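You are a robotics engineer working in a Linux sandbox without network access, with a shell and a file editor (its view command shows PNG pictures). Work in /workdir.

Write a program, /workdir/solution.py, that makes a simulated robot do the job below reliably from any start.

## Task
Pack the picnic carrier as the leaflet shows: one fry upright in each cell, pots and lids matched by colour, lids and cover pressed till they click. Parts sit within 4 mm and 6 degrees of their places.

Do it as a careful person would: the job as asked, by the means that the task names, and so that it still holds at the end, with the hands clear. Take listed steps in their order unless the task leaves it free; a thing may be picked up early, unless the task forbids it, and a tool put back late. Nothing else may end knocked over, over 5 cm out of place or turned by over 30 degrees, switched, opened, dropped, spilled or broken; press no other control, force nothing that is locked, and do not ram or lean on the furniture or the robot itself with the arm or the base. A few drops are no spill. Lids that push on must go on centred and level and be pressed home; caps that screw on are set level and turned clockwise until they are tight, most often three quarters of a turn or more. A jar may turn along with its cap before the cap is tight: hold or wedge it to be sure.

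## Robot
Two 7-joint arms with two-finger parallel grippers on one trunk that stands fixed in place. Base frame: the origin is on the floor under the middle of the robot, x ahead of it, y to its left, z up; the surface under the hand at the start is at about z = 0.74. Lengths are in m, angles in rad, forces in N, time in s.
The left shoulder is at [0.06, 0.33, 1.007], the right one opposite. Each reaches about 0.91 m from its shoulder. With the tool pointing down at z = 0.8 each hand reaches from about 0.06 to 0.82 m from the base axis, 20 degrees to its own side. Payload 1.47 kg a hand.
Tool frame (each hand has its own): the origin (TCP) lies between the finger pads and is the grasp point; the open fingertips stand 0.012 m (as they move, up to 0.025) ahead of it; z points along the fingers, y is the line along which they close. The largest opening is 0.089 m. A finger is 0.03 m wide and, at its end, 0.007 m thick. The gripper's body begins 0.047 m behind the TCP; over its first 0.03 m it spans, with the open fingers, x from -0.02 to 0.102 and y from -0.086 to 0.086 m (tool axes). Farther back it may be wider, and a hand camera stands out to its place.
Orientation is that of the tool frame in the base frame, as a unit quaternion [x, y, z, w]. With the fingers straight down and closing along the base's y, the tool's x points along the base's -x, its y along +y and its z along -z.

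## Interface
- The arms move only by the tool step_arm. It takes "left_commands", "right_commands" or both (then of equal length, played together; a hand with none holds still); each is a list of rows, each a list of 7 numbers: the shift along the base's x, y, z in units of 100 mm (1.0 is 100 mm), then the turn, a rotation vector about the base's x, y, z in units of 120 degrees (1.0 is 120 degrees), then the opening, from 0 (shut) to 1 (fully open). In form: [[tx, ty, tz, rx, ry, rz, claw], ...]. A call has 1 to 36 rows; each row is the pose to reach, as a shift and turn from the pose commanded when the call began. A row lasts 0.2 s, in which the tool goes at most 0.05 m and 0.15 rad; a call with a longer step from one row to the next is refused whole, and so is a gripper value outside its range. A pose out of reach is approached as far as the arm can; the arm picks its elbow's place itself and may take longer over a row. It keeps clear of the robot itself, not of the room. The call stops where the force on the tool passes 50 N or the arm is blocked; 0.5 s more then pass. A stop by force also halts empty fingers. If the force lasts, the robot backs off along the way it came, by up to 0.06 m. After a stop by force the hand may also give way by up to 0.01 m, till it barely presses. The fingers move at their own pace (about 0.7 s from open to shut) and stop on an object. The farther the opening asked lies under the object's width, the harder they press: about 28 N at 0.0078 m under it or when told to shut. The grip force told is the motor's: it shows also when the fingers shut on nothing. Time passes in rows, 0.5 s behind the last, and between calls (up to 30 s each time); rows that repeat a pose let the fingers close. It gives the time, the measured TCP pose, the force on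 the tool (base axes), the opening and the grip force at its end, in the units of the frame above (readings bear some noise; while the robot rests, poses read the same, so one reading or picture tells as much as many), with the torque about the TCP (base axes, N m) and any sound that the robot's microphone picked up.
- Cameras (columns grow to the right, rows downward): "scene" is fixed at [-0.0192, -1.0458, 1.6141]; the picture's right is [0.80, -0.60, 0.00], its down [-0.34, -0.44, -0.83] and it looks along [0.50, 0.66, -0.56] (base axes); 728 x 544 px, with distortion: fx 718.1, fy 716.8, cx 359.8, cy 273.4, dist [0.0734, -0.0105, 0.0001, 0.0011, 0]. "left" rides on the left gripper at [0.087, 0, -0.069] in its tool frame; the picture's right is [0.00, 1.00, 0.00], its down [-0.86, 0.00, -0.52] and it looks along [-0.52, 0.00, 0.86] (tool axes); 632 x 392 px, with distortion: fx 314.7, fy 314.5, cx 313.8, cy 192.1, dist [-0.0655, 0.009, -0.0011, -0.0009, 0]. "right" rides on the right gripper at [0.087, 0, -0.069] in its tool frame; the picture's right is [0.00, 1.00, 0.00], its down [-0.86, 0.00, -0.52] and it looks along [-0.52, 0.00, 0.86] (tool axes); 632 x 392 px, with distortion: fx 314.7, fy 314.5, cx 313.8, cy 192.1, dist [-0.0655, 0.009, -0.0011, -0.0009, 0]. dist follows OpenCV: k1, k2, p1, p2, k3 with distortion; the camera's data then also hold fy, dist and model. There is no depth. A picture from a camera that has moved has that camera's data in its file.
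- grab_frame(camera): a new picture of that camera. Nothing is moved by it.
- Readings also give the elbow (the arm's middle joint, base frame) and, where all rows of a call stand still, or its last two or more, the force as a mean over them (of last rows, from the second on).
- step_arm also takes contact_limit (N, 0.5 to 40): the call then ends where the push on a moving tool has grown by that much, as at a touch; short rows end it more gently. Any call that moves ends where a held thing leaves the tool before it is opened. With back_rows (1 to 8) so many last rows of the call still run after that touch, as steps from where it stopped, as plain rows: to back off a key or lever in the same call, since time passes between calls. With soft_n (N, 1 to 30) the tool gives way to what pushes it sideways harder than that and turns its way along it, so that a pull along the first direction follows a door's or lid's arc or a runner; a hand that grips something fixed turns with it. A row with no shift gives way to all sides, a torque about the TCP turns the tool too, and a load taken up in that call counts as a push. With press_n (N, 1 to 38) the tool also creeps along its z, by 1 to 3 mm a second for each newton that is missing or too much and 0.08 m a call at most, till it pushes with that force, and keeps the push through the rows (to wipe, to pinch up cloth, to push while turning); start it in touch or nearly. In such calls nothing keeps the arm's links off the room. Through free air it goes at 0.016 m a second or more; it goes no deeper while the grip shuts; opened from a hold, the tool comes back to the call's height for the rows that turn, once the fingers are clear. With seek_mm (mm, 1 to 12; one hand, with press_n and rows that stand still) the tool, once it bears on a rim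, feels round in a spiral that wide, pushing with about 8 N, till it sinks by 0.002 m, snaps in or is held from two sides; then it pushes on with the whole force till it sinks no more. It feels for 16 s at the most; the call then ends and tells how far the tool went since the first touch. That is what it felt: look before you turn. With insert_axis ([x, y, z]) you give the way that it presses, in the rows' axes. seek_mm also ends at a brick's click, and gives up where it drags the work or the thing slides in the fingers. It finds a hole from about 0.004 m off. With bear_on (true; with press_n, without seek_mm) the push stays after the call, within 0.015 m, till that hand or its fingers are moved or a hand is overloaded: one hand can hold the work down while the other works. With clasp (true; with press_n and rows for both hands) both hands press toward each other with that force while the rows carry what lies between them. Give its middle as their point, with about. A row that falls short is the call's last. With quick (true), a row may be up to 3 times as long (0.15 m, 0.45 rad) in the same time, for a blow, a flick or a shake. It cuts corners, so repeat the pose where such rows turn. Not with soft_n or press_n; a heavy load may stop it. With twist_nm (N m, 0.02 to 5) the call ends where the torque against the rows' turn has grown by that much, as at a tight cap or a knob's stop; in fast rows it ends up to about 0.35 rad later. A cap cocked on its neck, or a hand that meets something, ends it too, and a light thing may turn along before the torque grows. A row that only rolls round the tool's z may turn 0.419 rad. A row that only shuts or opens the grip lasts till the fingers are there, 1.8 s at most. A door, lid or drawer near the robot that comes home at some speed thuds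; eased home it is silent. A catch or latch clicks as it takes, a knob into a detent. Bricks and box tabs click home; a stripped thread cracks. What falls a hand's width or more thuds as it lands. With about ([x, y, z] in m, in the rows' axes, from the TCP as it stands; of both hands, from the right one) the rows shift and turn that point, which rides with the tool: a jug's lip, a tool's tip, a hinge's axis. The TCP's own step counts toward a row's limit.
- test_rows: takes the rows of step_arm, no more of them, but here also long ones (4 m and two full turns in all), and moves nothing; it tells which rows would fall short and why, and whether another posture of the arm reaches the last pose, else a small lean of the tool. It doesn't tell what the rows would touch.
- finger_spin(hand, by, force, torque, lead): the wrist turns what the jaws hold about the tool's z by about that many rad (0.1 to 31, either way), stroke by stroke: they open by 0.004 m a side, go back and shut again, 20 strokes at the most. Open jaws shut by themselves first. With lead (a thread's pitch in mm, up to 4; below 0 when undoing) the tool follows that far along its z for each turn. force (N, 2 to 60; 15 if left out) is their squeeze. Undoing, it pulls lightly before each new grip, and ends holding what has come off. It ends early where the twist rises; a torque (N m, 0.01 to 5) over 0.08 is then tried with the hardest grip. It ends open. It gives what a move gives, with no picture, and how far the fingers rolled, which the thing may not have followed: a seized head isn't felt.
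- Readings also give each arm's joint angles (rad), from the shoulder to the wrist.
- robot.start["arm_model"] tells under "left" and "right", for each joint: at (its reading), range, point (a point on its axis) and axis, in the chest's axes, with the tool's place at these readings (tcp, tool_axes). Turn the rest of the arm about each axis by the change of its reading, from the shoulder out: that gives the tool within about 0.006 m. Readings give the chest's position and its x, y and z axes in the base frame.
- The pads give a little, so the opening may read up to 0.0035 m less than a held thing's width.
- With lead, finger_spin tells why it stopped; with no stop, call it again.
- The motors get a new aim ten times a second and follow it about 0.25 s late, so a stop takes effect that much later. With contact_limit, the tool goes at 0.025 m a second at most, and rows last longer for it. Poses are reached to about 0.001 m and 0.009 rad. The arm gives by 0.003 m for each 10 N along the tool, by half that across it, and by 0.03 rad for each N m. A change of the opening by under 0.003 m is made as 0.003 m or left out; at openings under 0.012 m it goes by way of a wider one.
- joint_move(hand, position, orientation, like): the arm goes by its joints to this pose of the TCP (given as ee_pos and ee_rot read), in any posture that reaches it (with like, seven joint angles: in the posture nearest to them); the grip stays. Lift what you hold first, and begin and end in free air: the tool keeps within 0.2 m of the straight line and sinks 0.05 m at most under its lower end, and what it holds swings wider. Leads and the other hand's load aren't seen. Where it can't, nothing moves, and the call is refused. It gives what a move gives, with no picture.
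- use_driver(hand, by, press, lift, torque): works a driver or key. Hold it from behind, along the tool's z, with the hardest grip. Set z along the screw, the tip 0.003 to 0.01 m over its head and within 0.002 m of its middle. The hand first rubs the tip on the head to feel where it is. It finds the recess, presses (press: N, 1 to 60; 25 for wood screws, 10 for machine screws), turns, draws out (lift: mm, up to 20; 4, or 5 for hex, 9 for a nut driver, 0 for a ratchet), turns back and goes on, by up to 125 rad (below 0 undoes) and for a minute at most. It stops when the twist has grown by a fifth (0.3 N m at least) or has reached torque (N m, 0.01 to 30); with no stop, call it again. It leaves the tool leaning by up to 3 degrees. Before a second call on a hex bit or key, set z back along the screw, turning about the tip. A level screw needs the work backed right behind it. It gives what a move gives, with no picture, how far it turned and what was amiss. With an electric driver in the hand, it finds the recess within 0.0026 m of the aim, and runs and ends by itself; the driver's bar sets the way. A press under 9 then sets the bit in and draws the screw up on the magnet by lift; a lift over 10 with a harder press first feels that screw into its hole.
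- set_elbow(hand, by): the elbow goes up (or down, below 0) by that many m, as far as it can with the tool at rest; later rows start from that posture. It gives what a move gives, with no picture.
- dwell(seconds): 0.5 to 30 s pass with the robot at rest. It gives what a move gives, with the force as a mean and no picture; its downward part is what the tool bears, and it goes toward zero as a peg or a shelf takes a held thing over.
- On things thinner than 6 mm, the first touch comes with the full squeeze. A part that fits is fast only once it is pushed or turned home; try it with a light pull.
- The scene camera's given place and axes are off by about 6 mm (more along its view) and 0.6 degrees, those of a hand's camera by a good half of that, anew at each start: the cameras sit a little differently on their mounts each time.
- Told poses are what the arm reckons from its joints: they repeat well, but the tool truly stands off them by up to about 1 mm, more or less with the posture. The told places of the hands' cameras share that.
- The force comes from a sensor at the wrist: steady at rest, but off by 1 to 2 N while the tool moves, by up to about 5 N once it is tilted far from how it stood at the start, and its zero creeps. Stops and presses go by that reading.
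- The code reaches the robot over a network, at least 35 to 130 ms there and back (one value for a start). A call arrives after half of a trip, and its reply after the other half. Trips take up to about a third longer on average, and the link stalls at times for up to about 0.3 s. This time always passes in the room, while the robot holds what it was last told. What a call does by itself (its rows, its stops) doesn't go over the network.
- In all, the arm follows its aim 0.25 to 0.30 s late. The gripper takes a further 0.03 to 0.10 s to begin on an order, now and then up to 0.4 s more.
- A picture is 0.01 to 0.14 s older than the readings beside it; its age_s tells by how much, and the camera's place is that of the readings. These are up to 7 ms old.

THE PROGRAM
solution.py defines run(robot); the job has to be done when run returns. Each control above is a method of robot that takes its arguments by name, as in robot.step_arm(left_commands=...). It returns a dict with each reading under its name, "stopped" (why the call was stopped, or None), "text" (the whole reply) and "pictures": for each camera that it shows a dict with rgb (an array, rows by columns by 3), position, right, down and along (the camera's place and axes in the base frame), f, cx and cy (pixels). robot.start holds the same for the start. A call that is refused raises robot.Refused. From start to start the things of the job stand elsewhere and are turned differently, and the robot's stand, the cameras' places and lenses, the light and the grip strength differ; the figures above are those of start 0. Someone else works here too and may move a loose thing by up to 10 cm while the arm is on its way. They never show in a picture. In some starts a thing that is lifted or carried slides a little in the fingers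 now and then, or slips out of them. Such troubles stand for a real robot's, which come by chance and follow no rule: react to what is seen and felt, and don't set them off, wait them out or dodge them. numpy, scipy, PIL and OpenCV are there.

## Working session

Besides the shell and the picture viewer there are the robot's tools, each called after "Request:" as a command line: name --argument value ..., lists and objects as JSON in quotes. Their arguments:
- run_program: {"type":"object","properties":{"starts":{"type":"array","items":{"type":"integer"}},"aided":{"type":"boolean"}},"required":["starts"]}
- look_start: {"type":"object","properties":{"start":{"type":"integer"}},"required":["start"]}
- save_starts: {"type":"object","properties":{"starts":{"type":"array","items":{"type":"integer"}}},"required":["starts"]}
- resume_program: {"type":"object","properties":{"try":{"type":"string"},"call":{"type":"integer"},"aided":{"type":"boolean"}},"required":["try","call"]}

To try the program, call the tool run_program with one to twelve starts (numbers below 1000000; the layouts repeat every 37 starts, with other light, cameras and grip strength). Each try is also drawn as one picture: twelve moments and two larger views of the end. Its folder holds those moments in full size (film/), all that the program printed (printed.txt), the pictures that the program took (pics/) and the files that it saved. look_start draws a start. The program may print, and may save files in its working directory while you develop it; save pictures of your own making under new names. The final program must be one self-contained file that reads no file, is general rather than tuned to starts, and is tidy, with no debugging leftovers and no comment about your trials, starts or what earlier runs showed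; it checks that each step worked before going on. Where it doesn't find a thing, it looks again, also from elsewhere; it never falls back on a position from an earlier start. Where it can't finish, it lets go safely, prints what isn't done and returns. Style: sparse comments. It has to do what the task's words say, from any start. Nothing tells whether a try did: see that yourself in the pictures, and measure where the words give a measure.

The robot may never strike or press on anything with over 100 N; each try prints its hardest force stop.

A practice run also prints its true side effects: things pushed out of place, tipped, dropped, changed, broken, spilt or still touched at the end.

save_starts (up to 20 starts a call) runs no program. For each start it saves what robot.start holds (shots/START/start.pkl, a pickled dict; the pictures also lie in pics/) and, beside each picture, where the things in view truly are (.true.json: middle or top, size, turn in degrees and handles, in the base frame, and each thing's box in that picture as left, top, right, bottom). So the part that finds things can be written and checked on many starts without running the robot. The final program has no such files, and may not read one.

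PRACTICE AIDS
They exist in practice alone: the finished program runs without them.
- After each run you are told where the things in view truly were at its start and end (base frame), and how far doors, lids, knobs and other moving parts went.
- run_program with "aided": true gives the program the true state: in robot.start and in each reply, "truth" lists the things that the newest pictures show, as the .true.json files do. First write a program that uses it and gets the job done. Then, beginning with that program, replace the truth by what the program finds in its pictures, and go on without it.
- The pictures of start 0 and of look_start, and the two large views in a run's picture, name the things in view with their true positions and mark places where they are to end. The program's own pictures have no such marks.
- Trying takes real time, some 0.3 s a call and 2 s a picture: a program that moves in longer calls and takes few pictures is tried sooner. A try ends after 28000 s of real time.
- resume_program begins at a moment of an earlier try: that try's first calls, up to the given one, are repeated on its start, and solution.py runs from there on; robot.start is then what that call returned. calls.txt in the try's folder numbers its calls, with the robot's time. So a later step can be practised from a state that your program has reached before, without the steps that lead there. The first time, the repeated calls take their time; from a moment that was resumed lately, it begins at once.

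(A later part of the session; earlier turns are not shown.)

```bash
cd /workdir; cat src/20_vision.py
```

```text
# ---------------------------------------------------------------- vision

# hue, its tolerance, least and greatest saturation; all against the table's colour
COLOURS = {"red": (2, 16, 0.35, 9), "wood": (54, 9, 0.24, 0.58), "gold": (65, 11, 0.3, 0.7), "yellow": (77, 9, 0.48, 9),
           "beige": (73, 10, 0.22, 0.52), "green": (139, 16, 0.28, 9), "teal": (187, 16, 0.15, 9),
           "steel": (223, 16, 0.12, 0.44), "blue": (223, 15, 0.44, 9), "purple": (302, 22, 0.2, 9)}
RANDOM = np.random.default_rng(1)


def ramp(value, low, high):
    return np.clip((value - low) / (high - low), 0, 1)


def camera_pose(picture):
    u, _, v = np.linalg.svd(np.array([picture["right"], picture["down"], picture["along"]], float).T)
    T = pose(*np.array(picture["position"]) * 1000)
    T[:3, :3] = u @ v
    return T


class View:
    """An undistorted picture of a hand's camera."""

    def __init__(self, picture, arm):
        self.arm, self.opening = arm, arm.width
        self.K = np.array([[picture["f"], 0, picture["cx"]], [0, picture["fy"], picture["cy"]], [0, 0, 1]])
        self.size = picture["rgb"].shape[1::-1]
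        maps = cv2.initUndistortRectifyMap(self.K, np.array(picture["dist"], float), None, self.K, self.size, cv2.CV_32F)
        self.rgb = cv2.remap(picture["rgb"], *maps, cv2.INTER_CUBIC, borderMode=cv2.BORDER_REPLICATE)
        self.tool, self.cache = arm.T, {}

    @property
    def T(self):
        return self.tool @ self.arm.camera

    def project(self, points):
        q = apply(inv(self.T), points) @ self.K.T
        return q[..., :2] / np.maximum(q[..., 2:], 1.0)

    def scale(self, point):
        """Pixels per mm at a point."""
        return self.K[0, 0] / max(apply(inv(self.T), point)[2], 30)

    def lookup(self, image, uv):
        u, v = (np.clip(uv[..., k] + 0.5, 0, self.size[k] - 1).astype(np.int32) for k in (0, 1))
        return image[v, u]

    def sees(self, uv):
        if "free" not in self.cache:
            free = np.zeros(self.size[::-1], np.uint8)
            free[4:-4, 4:-4] = 1
            for piece in gripper(self.opening)[:6]:
                hull = cv2.convexHull(self.project(apply(self.tool, skin(piece, 999))).astype(np.int32))
                cv2.fillConvexPoly(free, hull, 0)
                cv2.polylines(free, [hull], True, 0, 7)
            self.cache["free"] = free > 0
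        return self.lookup(self.cache["free"], uv)

    def colour(self, name, blur=0):
        """How well each pixel agrees with a named colour, from 0 to 255."""
        if (name, blur) not in self.cache:
            self.cache[name, blur] = cv2.blur(self.colour(name), (2 * blur + 1,) * 2) if blur else self.classify(name)
        return self.cache[name, blur]

    def classify(self, name):
        if "tone" not in self.cache:
            r, g, b = cv2.split(np.log((cv2.GaussianBlur(self.rgb, (0, 0), 0.8) + np.float32(8)) / (self.arm.grey + 8)))
            self.cache["tone"] = np.array([*cv2.cartToPolar(r - g, g - b, angleInDegrees=True), (r + g + b) / 3], np.float16)
        saturation, hue, light = self.cache["tone"].astype(np.float32)
        if name == "white":
            match = ramp(saturation, 0.24, 0.12) * ramp(light, -0.25, 0.3)
        elif name == "table":
            match = ramp(saturation, 0.2, 0.12) * ramp(light, -0.75, -0.55)
        else:
            middle, width, low, high = COLOURS[name]
            match = (ramp(abs((hue - middle + 180) % 360 - 180), 1.4 * width, 0.7 * width)
                     * ramp(saturation, 0.7 * low, 1.1 * low) * ramp(saturation, 1.15 * high, 0.9 * high))
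        return (match * 255).astype(np.uint8)

    def visible(self, points, things):
        seen = self.sees(self.project(points))
        for shape, T in things:
            if seen.any():
                seen[seen] = ~shape.hides(T, points[seen], self.T[:3, 3])
        return seen

    def edges(self, shape, T, others):
        """Visible edge points of a shape with their picture normals, colours, and whether they bound it."""
        points, along = apply(T, shape.lines[:, :3]), shape.lines[:, 3:] @ T[:3, :3].T
        colours, outer = shape.line_colours, np.zeros(len(points), bool)
        if shape.hull is not None:
            cloud = apply(T, shape.hull)
            uv = self.project(cloud)
            order = cv2.convexHull(uv.astype(np.float32), returnPoints=False)[:, 0]
            order = np.r_[order, order[0]]
            way = np.r_[0, np.cumsum(norm(np.diff(uv[order], axis=0), axis=1))]
            count = int(np.clip(way[-1] / 4, 24, 110))
            at = (np.arange(count) + 0.5) / count * way[-1]
            rim, ahead = (np.array([np.interp(at + d, way, c) for c in cloud[order].T]).T for d in (0, 0.05))
            points, along = np.vstack([points, rim]), np.vstack([along, (ahead - rim) / norm(ahead - rim + 1e-9, axis=1)[:, None]])
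            colours, outer = np.r_[colours, [shape.colour] * count], np.r_[outer, np.ones(count, bool)]
        tangent = self.project(points + 0.1 * along) - self.project(points)
        length = norm(tangent, axis=1)
        seen = self.visible(points, others) & (length > 0.015 * self.scale(T[:3, 3]))
        if (seen & ~outer).any():
            seen[seen & ~outer] = ~shape.hides(T, points[seen & ~outer], self.T[:3, 3])
        normals = tangent[seen, ::-1] * (1, -1) / length[seen, None]
        return points[seen], normals, colours[seen], outer[seen]


class Trace:
    """The picture's profiles across the edges that a shape at T would show."""

    def __init__(self, view, shape, T, others, reach):
        self.view = view
        self.points, normals, colours, outer = view.edges(shape, T, others)
        self.offsets = np.arange(-2 * reach, 2 * reach + 1) / 2
        self.count = len(self.points)
        if not self.count:
            return
        uv = view.project(self.points)
        line = uv[:, None] + (np.arange(-2 * reach - 4, 2 * reach + 5) / 2)[:, None] * normals[:, None]
        sideways = normals[:, None, ::-1] * (1.5, -1.5)
        soft = view.rgb.astype(np.float32)
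        profile = sum(cv2.remap(soft, (line + k * sideways).astype(np.float32), None, cv2.INTER_CUBIC,
                                borderMode=cv2.BORDER_REPLICATE) for k in (-1, 0, 1)) / 3
        self.slope = norm(gaussian_filter1d(profile, 1.4, axis=1, order=1), axis=2)[:, 4:-4] * 2
        contrast = self.slope / (profile.mean(2)[:, 4:-4] + 40)
        match = np.zeros(line.shape[:2])
        for name in set(colours):
            own = colours == name
            names = shape.paint if shape is SHAKER else [name]
            match[own] = np.max([view.lookup(view.colour(n), line[own]) for n in names], 0) / 255
        inside, outside = match[:, :-8], match[:, 8:]
        tint = np.where(outer[:, None], 0.35 * inside + 0.65 * ramp(inside - outside, 0, 0.4), np.maximum(inside, outside))
        crest = ramp(self.slope / (maximum_filter1d(self.slope, 5, axis=1) + 1e-6), 0.6, 1)
        self.evidence = crest * contrast ** 2 / (contrast ** 2 + 0.04 ** 2) * (0.45 + 0.55 * tint) * view.sees(line[:, 4:-4])
        local = apply(inv(view.T), self.points)
        flat = normals * np.diag(view.K)[:2]
        self.gain = (np.c_[flat, -(flat * local[:, :2]).sum(1) / local[:, 2]] / local[:, 2:]) @ view.T[:3, :3].T

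    def jacobian(self, about):
        """Pixels along the normals for each unit of a twist about a point."""
        return np.c_[self.gain, np.cross(self.points - about, self.gain)]

    def peaks(self):
        """Offsets of the likeliest edges and their weights."""
        s = self.slope
        merit = self.evidence[:, 1:-1] * (s[:, 1:-1] >= s[:, :-2]) * (s[:, 1:-1] > s[:, 2:])
        merit = merit * np.sqrt(s[:, 1:-1]) * np.exp(-(self.offsets[1:-1] / self.offsets[-1]) ** 2)
        i, j = np.arange(self.count), merit.argmax(1) + 1
        bend = np.minimum(s[i, j - 1] - 2 * s[i, j] + s[i, j + 1], -1e-6)
        return self.offsets[j] + 0.25 * (s[i, j - 1] - s[i, j + 1]) / bend, self.evidence[i, j] * (merit.max(1) > 0)

    def support(self):
        middle = len(self.offsets) // 2
        return self.evidence[:, middle - 1:middle + 2].max(1)


def placed(shape, T, others):
    """The members of a shape at T, each with all that may hide it."""
    members = [(part, T @ local) for part, local in shape.members]
    return [(part, at, others + [m for m in members if m[1] is not at]) for part, at in members]


def traces(shape, T, views, others, reach):
    centre = apply(T, shape.centre)
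    found = [Trace(v, *member, int(min(45, 2 + reach * v.scale(centre))))
             for v in views for member in placed(shape, T, others)]
    return [t for t in found if t.count > 5]


def freedom(shift, turn, axes=np.eye(3)):
    """Twists, as columns, that span how far a pose may be off: mm and degrees along the given axes."""
    return np.kron(np.eye(2), axes[:3, :3]) * np.r_[np.broadcast_to(shift, 3), np.radians(np.broadcast_to(turn, 3))]


def sweep(shape, T, views, others, spread):
    """Try many twists within the spread and return the one whose edges the pictures bear out best."""
    centre = apply(T, shape.centre)
    reach = 1.3 * (norm(spread[:3], 2) + 0.7 * shape.radius * norm(spread[3:], 2))
    found = traces(shape, T, views, others, reach)
    best = np.zeros(6)
    rates = [t.jacobian(centre) @ spread for t in found]
    for size in (1, 0.4, 0.15) if found else ():
        tries = np.vstack([best, best + RANDOM.uniform(-size, size, (400, 6))])
        merit = 0
        for t, rate in zip(found, rates):
            slop = max(size * np.sqrt((rate ** 2).sum(1).mean()) / 3, 0.7)
            smooth = gaussian_filter1d(maximum_filter1d(t.evidence, 2 * int(slop / 2) + 1, axis=1), slop, axis=1)
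            index = np.clip((rate @ tries.T - t.offsets[0]) * 2 + 0.5, 0, len(t.offsets) - 1).astype(int)
            merit = merit + np.take_along_axis(smooth, index, 1).sum(0)
        best = tries[np.argmax(merit * (1 - 0.015 * (tries ** 2).sum(1)))]
    return best


def solve(rows, offsets, weights, prior):
    """Robust least squares for unknowns in units of their spread, which stand at prior."""
    step = np.zeros(len(prior))
    for scale in (3, 1.5, 0.8, 0.5, 0.5):
        w = weights / (1 + ((offsets - rows @ step) / scale) ** 2)
        step = np.linalg.solve((rows.T * w) @ rows + 4 * np.eye(len(prior)), (rows.T * w) @ offsets - 4 * prior)
    return step


def fit(shape, start, views, others, spread):
    """The pose near start that fits the pictures, and how well it does, from 0 to 1."""
    T, moved = start, np.zeros(6)
    for size in 1, 0.4, 0.16, 0, 0:
        if size:
            moved += size * sweep(shape, T, views, others, spread * size)
        elif found := traces(shape, T, views, others, 0):
            offsets, weights = np.hstack([t.peaks() for t in found])
            rows = np.vstack([t.jacobian(apply(T, shape.centre)) for t in found]) @ spread
            moved += solve(rows, offsets, weights / max(weights.sum() / 16, 1), moved)
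        T = twisted(start, spread @ moved, apply(start, shape.centre))
    return T, quality(shape, T, views, others)


def quality(shape, T, views, others):
    support = np.hstack([[0] * 4] + [t.support() for t in traces(shape, T, views, others, 0)]).mean()
    agree = []
    for part, at, hiding in placed(shape, T, others):
        for name, points in part.paint.items():
            points = apply(at, points)
            seen = np.hstack([v.lookup(v.colour(name, 1), v.project(points[v.visible(points, hiding)])) for v in views])
            if len(seen):
                agree += [seen.mean() / 255] * (2 if name == part.colour else 1)
    return support * ramp(np.mean(agree or [0]), 0, 0.5)


def hunches(shape, views, others, area, stances, count, table):
    """Poses in an area (x0, x1, y0, y1) and in the given stances at which the colours suggest the shape."""
    step, pad = shape.step, int(shape.radius / shape.step) + 4
    xs, ys = (np.arange(area[k] - pad * step, area[k + 1] + pad * step, step) for k in (0, 2))
    grid = np.stack(np.meshgrid(xs, ys, 0, indexing="ij"), -1).reshape(-1, 3)

    @cache
    def layer(name, z):
        points, total, seen = grid + (0, 0, z), 0, 0.1
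        for view in views:
            uv = view.project(points)
            sees = view.sees(uv)
            blur = int(np.clip(0.5 * step * view.scale(np.median(points[sees], 0)), 1, 8)) if sees.any() else 1
            match = view.lookup(view.colour(name, blur), uv) * sees / 255
            sees[match > 0.2] = view.visible(points[match > 0.2], others)
            total, seen = total + match * sees, seen + sees
        return (total / seen).astype(np.float32).reshape(len(xs), len(ys))

    def agreement(name, points):
        cells = np.clip(np.round(points[:, :2] / step).astype(int) + pad, 0, 2 * pad)
        return sum(layer(name, round(z / 7) * 7)[i:len(xs) - 2 * pad + i, j:len(ys) - 2 * pad + j]
                   for (i, j), z in zip(cells, points[:, 2])) / len(points)

    found, on_table = [], table[cells_of(grid)].reshape(len(xs), len(ys))[pad:-pad, pad:-pad] | ~table.any()
    for stance in stances:
        for T in turns(shape, shifted(stance, *-apply(stance, shape.centre)[:2])):
            score = sum(agreement(name, lit(shape, name, T)) for name in shape.paint) / len(shape.paint)
            score -= (0.95 if shape.colour == "white" else 0.7) * agreement(shape.colour, surround(shape, T))
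            tops = np.argwhere((score == cv2.dilate(score, np.ones((5, 5)))) & (score > 0.08) & on_table)
            tops = sorted(tops, key=lambda top: -score[tuple(top)])[:2 * count]
            found += [(score[i, j], shifted(T, xs[i + pad], ys[j + pad])) for i, j in tops]
    best = []
    for _, T in sorted(found, key=lambda f: -f[0]):
        if all(apart(shape, T, other) > 3 * step for other in best) and not intrudes(shape, T, others):
            best.append(T)
        if len(best) == count:
            break
    return best


def lit(shape, name, T):
    """Where a shape shows a colour; white is told from the table only on top."""
    points = apply(T, shape.paint[name])
    return points[points[:, 2] >= np.median(points[:, 2]) - 1] if name == "white" and shape is not LEAFLET else points


def intrudes(shape, T, others, exempt=None):
    points, foot = apply(T, shape.paint[shape.colour]), apply(T, shape.centre)
    foot[2] = apply(T, shape.corners)[:, 2].min() + 3
    return any(other.holds(at, points).mean() > 0.15 or other.holds(at, foot[None])[0]
               for other, at in others if other is not exempt)


def surround(shape, T):
    """Points just beside a shape, where its colour should have ended."""
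    if shape is LEAFLET:
        return apply(T, np.vstack([lattice([0], np.linspace(-200, 200, 6), [-18]), lattice([0], [-232, 232], [10, 70, 130])]))
    reach = (shape.half / (abs(SIDES @ T[:3, :3]) + 1e-6)).min(1) + 1.5 * shape.step
    return SIDES * reach[:, None] + (*apply(T, shape.centre)[:2], lit(shape, shape.colour, T)[:, 2].mean())


def turns(shape, stance):
    upright = abs(stance[2, 2]) > 0.99
    if shape is LEAFLET:
        yaws = np.arange(-24, 25, 4)
    elif upright and not shape.spin:
        yaws = [0]
    else:
        full = shape.spin if upright else 180 if shape.ends else 360
        yaws = np.linspace(0, full, int(np.radians(full) * shape.radius / shape.step / 2) + 1, endpoint=False)
    return [pose(yaw=yaw) @ stance for yaw in yaws]


def apart(shape, A, B):
    """Roughly how far the farthest point of a shape lies between two poses that may differ by its symmetry."""
    def turn(k):
        return norm(A[:3, k] - B[:3, k]), norm(A[:3, k] + B[:3, k])

    tilt = min(turn(2)) if shape.ends else turn(2)[0]
    spin = 0 if shape.spin < 180 else min(turn(0)) if shape.spin == 180 else turn(0)[0]
    return norm(apply(A, shape.centre) - apply(B, shape.centre)) + max(tilt, spin) * shape.radius


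def best_views(shape, T, views, count=3):
    def merit(view):
        return view.sees(view.project(apply(T, shape.corners))).mean() ** 2 * view.scale(apply(T, shape.centre)) ** 0.5

    return sorted(views, key=merit, reverse=True)[:count]


def search(shape, views, others, area, stances, loose, table):
    """The pose of a shape in an area that fits the pictures best, and how well it does."""
    def refit(T):
        T, q = fit(shape, T, best_views(shape, T, views), others, spread)
        return T, q * (not intrudes(shape, T, others))

    slop = 1.6 * shape.step
    turn = 1.3 * np.degrees(slop / shape.radius)
    spread = freedom(slop, 1.5 * turn) if loose else freedom((slop, slop, 1), (0, 0, turn))
    found = [(None, 0.0)]
    count = (10 if shape.colour == "white" else 2) + 2 * len(stances)
    for T in hunches(shape, views, others, area, stances, count, table):
        found.append(refit(T))
        if found[-1][1] > 0.75 and len(stances) == 1:
            break
    found += [refit(T) for T, q in sorted(found, key=lambda f: -f[1])[:2] if 0.25 < q < 0.75]
    return max(found, key=lambda f: f[1])


def table_grey(views):
    pixels = np.vstack([v.rgb[:240:4, ::4].reshape(-1, 3) for v in views]).astype(np.float32)
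    plain = (pixels.min(1) > 50) & (pixels.max(1) < 1.5 * pixels.min(1)) & (pixels[:, 0] > 0.85 * pixels[:, 2])
    return np.median(pixels[plain], 0)


def calibrate(arm, views, T, others):
    """Find how the camera sits on its mount from several views of the base; returns the base's pose and quality."""
    own = [fit(BASE, T, [v], others, freedom((10, 10, 7), (0, 0, 3)))[0] for v in views]
    spread, play, total = freedom((20, 20, 2), (0.3, 0.3, 5)), freedom(10, 1.2), np.zeros(12)
    for _ in range(4):
        rows, offsets, weights, centre = [], [], [], apply(T, BASE.centre)
        for view, at in zip(views, own):
            for t in traces(BASE, at, [view], others, 0):
                offset, weight = t.peaks()
                common = apply(T @ inv(at), t.points)
                offsets.append(offset - ((common - t.points) * t.gain).sum(1))
                weights.append(weight)
                rows.append(np.c_[t.jacobian(centre) @ spread,
                                  -t.jacobian(view.T[:3, 3]) @ np.kron(np.eye(2), view.T[:3, :3]) @ play])
        if not rows:
            return T, 0.0
        step = solve(np.vstack(rows), np.hstack(offsets), np.hstack(weights), total)
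        total += step
        T = twisted(T, spread @ step[:6], centre)
        arm.camera = twisted(arm.camera, np.kron(np.eye(2), arm.camera[:3, :3]) @ play @ step[6:], arm.camera[:3, 3])
        own = [T] * len(views)
    for view in views:
        view.cache.clear()
    return T, min(quality(BASE, T, [v], others) for v in views)
```

```bash
cd /workdir; cat src/30_arm.py src/40_plan.py
```

```text
# ---------------------------------------------------------------- arms

def tool(x, y, z, yaw, lean=0.0):
    """A tool pose with the camera toward yaw, leaning so that the camera rises."""
    return pose(x, y, z, yaw, -lean) @ pose(roll=180)


class Arm:
    POSTURE = np.array([-0.2, -0.7, 0, 2.4, 0, 1.5, -0.2])

    def __init__(self, robot, side):
        self.robot, self.side, self.sign = robot, side, 1 if side == "left" else -1
        self.shoulder, self.rest = np.array([60.0, 330 * self.sign, 1007]), tool(330, 400 * self.sign, 1060, 0)
        self.grey, self.floor, self.shunned = None, TABLE, []
        self.wish, self.load, self.hold, self.clicks = SPAN, None, 0.0, 0
        self.read(robot.start)
        self.aim = self.T
        self.camera = inv(self.T) @ camera_pose(robot.start["pictures"][side])

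    def read(self, reply):
        def get(key):
            return np.array(reply[f"{self.side}_{key}"], float)

        self.T = pose(*get("ee_pos") * 1000)
        self.T[:3, :3] = Rotation.from_quat(get("ee_rot")).as_matrix()
        self.width, self.joints = float(get("opening")) * 1000, get("joint angles")
        self.stopped, self.force = reply.get("stopped") or "", get("wrist_force")
        self.clicks += any(line.startswith("heard") and ("snap" in line or "click" in line)
                           for line in reply.get("text", "").splitlines())
        if self.load and self.width < 0.45 * self.hold:
            thing, self.load = self.load, None
            thing.lose()
            self.aim = self.T
            raise Trouble(f"the {thing.name} left the fingers")

    def look(self):
        reply = self.robot.grab_frame(camera=self.side)
        self.read(reply)
        return View(reply["pictures"][self.side], self)

    def azimuth(self, points):
        return np.arctan2(points[..., 1] - self.shoulder[1], points[..., 0] - self.shoulder[0])

    def slack(self, tools):
        """How much farther the arm could stretch at these tool poses."""
        z = tools[..., :3, 2]
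        flange = tools[..., :3, 3] - 246.7 * z - self.shoulder
        along = (flange * z).sum(-1)
        return 648.8 - np.hypot(along, norm(flange - along[..., None] * z, axis=-1) - 76)

    def bearing(self, tools):
        """The camera's bearing from straight outward; the wrist cannot roll through 180 degrees."""
        x, z = tools[..., :3, 0], tools[..., :3, 2]
        level = x[..., :2] + z[..., :2] * (x[..., 2] / (1 - z[..., 2]))[..., None]
        return (np.arctan2(level[..., 1], level[..., 0]) - self.azimuth(tools[..., :3, 3]) + np.pi) % (2 * np.pi) - np.pi

    def strain(self, tools):
        """How awkward tool poses are; infinite where they are out of reach."""
        slack = np.minimum(self.slack(tools), self.slack(pose(z=45) @ tools) + 4)
        bearing, lean = np.degrees(abs(self.bearing(tools))), np.degrees(np.arccos(np.clip(-tools[:, 2, 2], -1, 1)))
        cost = (lean / 30) ** 2 + (np.maximum(bearing - 100, 0) / 35) ** 2
        cost += (np.maximum(30 - slack, 0) / 15) ** 2 + (np.maximum(slack - 340, 0) / 50) ** 2
        for T in self.shunned:
            near = norm(tools[:, :3, 3] - T[:3, 3], axis=1) < 70
            cost += 4 * near * (norm(tools[:, :3, :3] - T[:3, :3], axis=(1, 2)) < 0.6)
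        return np.where((slack > 5) & (slack < 430) & (bearing < 150) & (abs(tools[:, 2, 1]) < 0.45), cost, np.inf)

    def within_reach(self, T, slack=6):
        inward = -np.array([np.cos(self.azimuth(T[:3, 3])), np.sin(self.azimuth(T[:3, 3]))])
        for _ in range(4):
            T = shifted(T, *inward * max(slack - self.slack(T), 0))
        return T

    def coordinates(self, T):
        """Place, swing of the tool from straight down, and unwound yaw."""
        axis, bearing = np.cross((0, 0, -1), T[:3, 2]), self.bearing(T)
        if T is self.T and abs(bearing) > 2.7:
            bearing += 2 * np.pi * round((self.sign * self.joints[6] - bearing) / (2 * np.pi))
        swing = axis[:2] / max(norm(axis), 1e-9) * np.arctan2(norm(axis), -T[2, 2])
        return np.r_[T[:3, 3], swing, bearing + self.azimuth(T[:3, 3])]

    @staticmethod
    def posed(c):
        T = tool(*c[:3], np.degrees(c[5]))
        T[:3, :3] = rot([c[3], c[4], 0]) @ T[:3, :3]
        return T

    def steps(self, poses, step, turn=0.13):
        """The way through the poses in steps no longer than given."""
        way = [self.coordinates(self.T)]
        for goal in map(self.coordinates, poses):
            change = goal - way[-1]
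            count = int(max(norm(change[:3]) / step, (norm(change[3:5]) + abs(change[5])) / turn)) + 1
            way += list(np.linspace(way[-1], goal, count + 1)[1:])
        return [self.posed(c) for c in way[1:]]

    def commands(self, poses):
        rows = [[*(T - self.aim)[:3, 3] / 100, *rotvec(T @ inv(self.aim)) / np.radians(120), self.wish / SPAN] for T in poses]
        return {f"{self.side}_commands": np.array(rows).tolist()}

    def can(self, *poses):
        """Whether the arm could go through the poses."""
        way = self.steps(poses, 150, 0.5)
        way = [way[i] for i in sorted({int(i) for i in np.linspace(0, len(way) - 1, 36)})]
        try:
            return "short" not in self.robot.test_rows(**self.commands(way))["text"]
        except self.robot.Refused:
            return False

    def play(self, poses, **options):
        try:
            self.read(self.robot.step_arm(**self.commands(poses), **options))
        except self.robot.Refused as refusal:
            self.aim = self.T
            raise Trouble(f"move refused: {refusal}") from None
        # Rows count from the commanded pose, which stands off the measured one while the tool pushes.
        push = -self.force @ (poses[-1] - self.T)[:3, 3] / max(gap(poses[-1], self.T, 0), 1)
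        self.aim = poses[-1] if push > 4 and not self.stopped else self.T

    def go(self, *poses, step=45.0, touch=None):
        """Move through the poses. With touch (N), stop at a push that strong and return True."""
        way, limit = self.steps(poses, step), {"contact_limit": touch} if touch else {}
        way += way[-1:] * 2
        while way:
            count = len(way) if len(way) <= 24 else 22
            self.play(way[:count], **limit)
            if "left the tool" in self.stopped:
                way = self.steps(way[np.argmin([gap(T, self.T, 140) for T in way]):], step)
            elif touch and (self.stopped or self.aim is not self.T):
                return True
            elif self.stopped or gap(self.T, way[count - 1], 60) > 9:
                self.shunned.append(way[-1])
                raise Trouble(f"the {self.side} arm did not get there. {self.stopped}")
            else:
                way = way[count:]
        return False

    def grip(self, opening):
        self.wish = min(opening, SPAN)
        self.play([self.aim] * 2)

    def unwind(self):
        """At rest, bring the joints back to their usual posture."""
        if abs(self.joints - self.POSTURE).max() > 0.5:
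            place = {"position": (self.rest[:3, 3] / 1000).tolist(),
                     "orientation": Rotation.from_matrix(self.rest[:3, :3]).as_quat().tolist()}
            with suppress(self.robot.Refused):
                self.read(self.robot.joint_move(hand=self.side, like=self.POSTURE.tolist(), **place))
                self.aim = self.T

    def aiming(self, point, bearing, lean, distance):
        """A tool pose whose camera looks at a point."""
        T = tool(0, 0, 0, np.degrees(self.azimuth(np.array(point))) + bearing, lean)
        return self.within_reach(shifted(T, *(point - apply(T @ self.camera, [0, 0, distance]))), 25)


# ---------------------------------------------------------------- planning

CORNER, CELLS = np.array([100, -850]), (1100, 1700)


def cells_of(points):
    return tuple(np.clip(points[..., k] - CORNER[k] + 0.5, 0, CELLS[k] - 1).astype(np.int32) for k in (0, 1))


def widen(image, margin):
    for k in range(margin):
        image = cv2.dilate(image, cv2.getStructuringElement(cv2.MORPH_RECT if k % 2 else cv2.MORPH_CROSS, (3, 3)))
    return image


class Relief:
    """Heights of what stands on the table, on a 1 mm grid and widened by several margins."""

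    def __init__(self, things, ground):
        height = np.zeros(CELLS, np.float32)
        for chunk in sorted((c for shape, T in things for c in shape.chunks(T)), key=lambda c: c[:, 2].max()):
            hull = cv2.convexHull(np.round((chunk[:, 1::-1] - CORNER[::-1]) * 8).astype(np.int32))
            cv2.fillConvexPoly(height, hull, chunk[:, 2].max(), shift=3)
        self.maps = {0: np.maximum(height, ground)}
        for last, margin in ((0, 2), (2, 5), (5, 12)):
            self.maps[margin] = widen(self.maps[last], margin - last)

    def rise(self, tools, cloud, margin):
        """How far each tool pose would have to rise for a cloud on the tool to clear everything."""
        points = (tools[..., :3, :3] @ cloud.T).swapaxes(-1, -2) + tools[..., None, :3, 3]
        return (self.maps[margin][cells_of(points)] - points[..., 2]).max(-1)


@cache
def hand(opening, spacing=1):
    """Point clouds of the fingers and of the rest of the hand."""
    parts = gripper(opening)
    return (np.vstack([skin(p, spacing * (6 if k % 3 == 2 else 3)) for k, p in enumerate(parts[:6])]),
            np.vstack([skin(p, spacing * 9) for p in parts[6:]]))


Grips = namedtuple("Grips", "width tools costs")
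Spot = namedtuple("Spot", "pose cost seat drop", defaults=(0.0, None, 0.0))
Stop = namedtuple("Stop", "cost tool opening spot")
Plan = namedtuple("Plan", "cost arm width pick place")


def pinches(shape, width, half, z0, z1, at=np.eye(4), cost=0.0, least=4.0):
    """Grips, in a shape's frame, that close along y on the patch |x| < half, z0 < z < z1 of the frame at."""
    patch = lattice(np.linspace(-half, half, int(half) + 1), [0], np.linspace(z0, z1, int(z1 - z0) + 1))
    weight, depth = apply(inv(at), shape.centre), tip_depth(width)
    tools, costs = [], []
    for pitch in range(0, 360, 15):
        R = pose(pitch=pitch)
        x, _, z = (patch @ R[:3, :3]).T
        wx, _, wz = weight @ R[:3, :3]
        for tip, side in product(z.min() + np.array([least, 5.5, 7, 8.3, 10, 12, 15, 18, 22, 27]), wx + np.arange(-48, 49, 3)):
            inset = np.minimum(tip - z, 15 - abs(x - side))
            if inset.max() >= least - 0.01:
                touched = inset > 0
                lever = np.hypot(x[touched].mean() - wx, 0.3 * (z[touched].mean() - wz))
                tools.append(at @ R @ pose(side, 0, tip - depth))
                costs.append(cost + 14 / inset.max() + 4 / np.sqrt(touched.sum() + 1) + (lever / 22) ** 2
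                             + (tip - z.min()) / 60 + abs(x[touched].mean() - side) / 20)
    return Grips(width, np.array(tools), np.array(costs))


@cache
def grips_of(shape):
    across, along = pose(yaw=90), pose(0, 31, 31, roll=90)
    if shape in POTS.values():
        return [pinches(shape, 43.5, 0, 25, 41)]
    if shape in LIDS.values():
        return [pinches(shape, 50.4, 0, 1, 11)]
    if shape in (LONG, SHORT):
        return [pinches(shape, 2.8, shape.half[0], 0, 50)]
    if shape is SHAKER:
        return [pinches(shape, 34, 0, 2, 65)]
    if shape is FRY:
        return [pinches(shape, 19.3, 7.5, 3, 73)]
    if shape is ICE:
        return [pinches(shape, 20.2, 24, 3, 59), pinches(shape, 54, 7, 3, 59, across, 1), pinches(shape, 62, 24, 24, 38, along, 1)]
    if shape is COVER:
        return [pinches(shape, 15.5, 36, 84, 103), pinches(shape, 77, 5, 84, 103, across, 2)]
    walls = [pinches(shape, 5, 47, 5, 50, pose(y=s * 31.8)) for s in (-1, 1)]
    walls += [pinches(shape, 5, 30, 5, 50, pose(x=s * 48.3) @ across, 1) for s in (-1, 1)]
    return [*walls, pinches(shape, 69, 48, 3, 49)]


def pokes(height):
    """Poses of the shut fingers whose lowest edge is 3 mm over a point on the z axis."""
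    leans = [(yaw, lean) for yaw in range(0, 360, 30) for lean in (0, 12, 24, 36)]
    tools = [tool(0, 0, height + 3, yaw, lean) @ pose(15 * (lean > 0), 0, -tip_depth(0)) for yaw, lean in leans]
    return Grips(0.0, np.array(tools), np.array([lean / 12 for _, lean in leans]))


def variants(shape, spots):
    """The spots in all the turns that look alike."""
    return [spot._replace(pose=spot.pose @ twin) for spot in spots for twin in shape.twins]


class Stops:
    """The tool poses at which grips meet a shape at one of several spots."""

    def __init__(self, arm, shape, grips, spots, relief, gaps):
        self.shape, self.width, self.spots, self.relief, self.gaps = shape, grips.width, spots, relief, gaps
        poses = np.array([spot.pose for spot in spots]).reshape(-1, 4, 4)
        self.grip, self.spot = np.nonzero(grips.tools[:, :3, 2] @ poses[:, 2, :3].T < -0.48)
        self.tools = poses[self.spot] @ grips.tools[self.grip]
        self.costs = arm.strain(self.tools) + np.array([spot.cost for spot in spots])[self.spot]
        self.costs += 0.15 * abs(arm.bearing(self.tools) - arm.bearing(arm.T))
        for cloud, margin in zip(hand(round(self.width), 99), (0, 5)):
            fine = np.isfinite(self.costs)
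            self.costs[fine] += np.where(relief.rise(self.tools[fine], cloud, margin) > -1.5 - margin, np.inf, 0)
        self.bounds = np.full(len(grips.tools), np.inf)
        np.minimum.at(self.bounds, self.grip, self.costs)

    def crowding(self, T, at, opening):
        fingers, body = hand(round(opening))
        fingers = np.vstack([fingers, hand(round(self.width), 2)[0]])
        if self.relief.rise(T, fingers, 0) > -1.5 or self.relief.rise(T, body, 5) > -5:
            return np.inf
        whole = np.vstack([*hand(round(opening), 2), hand(round(self.width) + 3, 2)[0] + (0, 0, 1.5)])
        if self.shape.hides(at, apply(T, whole), T[:3, 3] + (0, 0, 1e6), clear=True).any():
            return np.inf
        return np.dot([self.relief.rise(T, fingers, 2) > -1.5, self.relief.rise(T, fingers, 5) > -1.5,
                       self.relief.rise(T, body, 12) > -12], [2, 0.6, 1.2])

    def best(self, grip):
        best = Stop(np.inf, None, None, None)
        for i in sorted(np.nonzero((self.grip == grip) & np.isfinite(self.costs))[0], key=self.costs.__getitem__):
            for k, spare in enumerate(self.gaps):
                if self.costs[i] + k < best.cost:
                    opening, spot = float(np.clip(self.width + spare, 13 * (spare > 0), SPAN)), self.spots[self.spot[i]]
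                    cost = self.costs[i] + k + self.crowding(self.tools[i], spot.pose, opening)
                    best = Stop(cost, self.tools[i], opening, spot) if cost < best.cost else best
        return best


WIDE, NARROW = (15, 9), (9, 5)


def best_plan(arms, shape, starts, goals, relief):
    """The best way to take a shape at one of the starts to one of the goals; arms maps each arm to a cost."""
    trials, best = [], Plan(np.inf, None, None, None, None)
    starts, goals = variants(shape, starts), variants(shape, goals)
    for arm, grips in product(arms, grips_of(shape)):
        pick = Stops(arm, shape, grips, starts, relief, WIDE)
        usable = np.nonzero(np.isfinite(pick.bounds))[0]
        place = Stops(arm, shape, Grips(grips.width, grips.tools[usable], None), goals, relief, NARROW)
        trials += [(cost + pick.bounds[g] + place.bounds[k], cost, arm, pick, g, place, k)
                   for k, (g, cost) in enumerate(zip(usable, grips.costs[usable] + arms[arm]))]
    for bound, cost, arm, pick, g, place, k in sorted(trials, key=lambda t: t[0])[:1200]:
        if bound >= best.cost:
            break
        last = place.best(k)
        first = pick.best(g) if cost + pick.bounds[g] + last.cost < best.cost else None
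        if first and cost + first.cost + last.cost < best.cost:
            best = Plan(cost + first.cost + last.cost, arm, pick.width, first, last)
    return best


def route(arm, goal, relief, cloud, cruise):
    """Poses on an arch over everything between the tool and its goal, with the cloud no lower than cruise midway."""
    start, end = arm.coordinates(arm.T), arm.coordinates(goal)
    length = norm(end[:2] - start[:2])
    share = np.linspace(0, 1, int(max(length / 20, (abs(end[5] - start[5]) + norm(end[3:5] - start[3:5])) / 0.12)) + 2)
    tools = np.array([arm.posed(start + (end - start) * s) for s in share])
    for _ in range(3):
        low = np.array([apply(T, cloud)[:, 2].min() for T in tools])
        midway = np.where(np.minimum(share, 1 - share) * length > 70, cruise - low, 0)
        need = tools[:, 2, 3] + np.maximum.reduce([relief.rise(tools, cloud, 12) + 12, midway, 0 * low])
        tools[:, 2, 3] = arch(need)
        tools = np.array([arm.within_reach(T, 4) for T in tools])
    return [*tools, goal]


def arch(heights):
    """The lowest concave curve over the heights."""
    out, index = heights.copy(), np.arange(len(heights))
    for i, j in combinations(index, 2):
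        out[i:j] = np.maximum(out[i:j], np.interp(index[i:j], (i, j), heights[[i, j]]))
    return out
```

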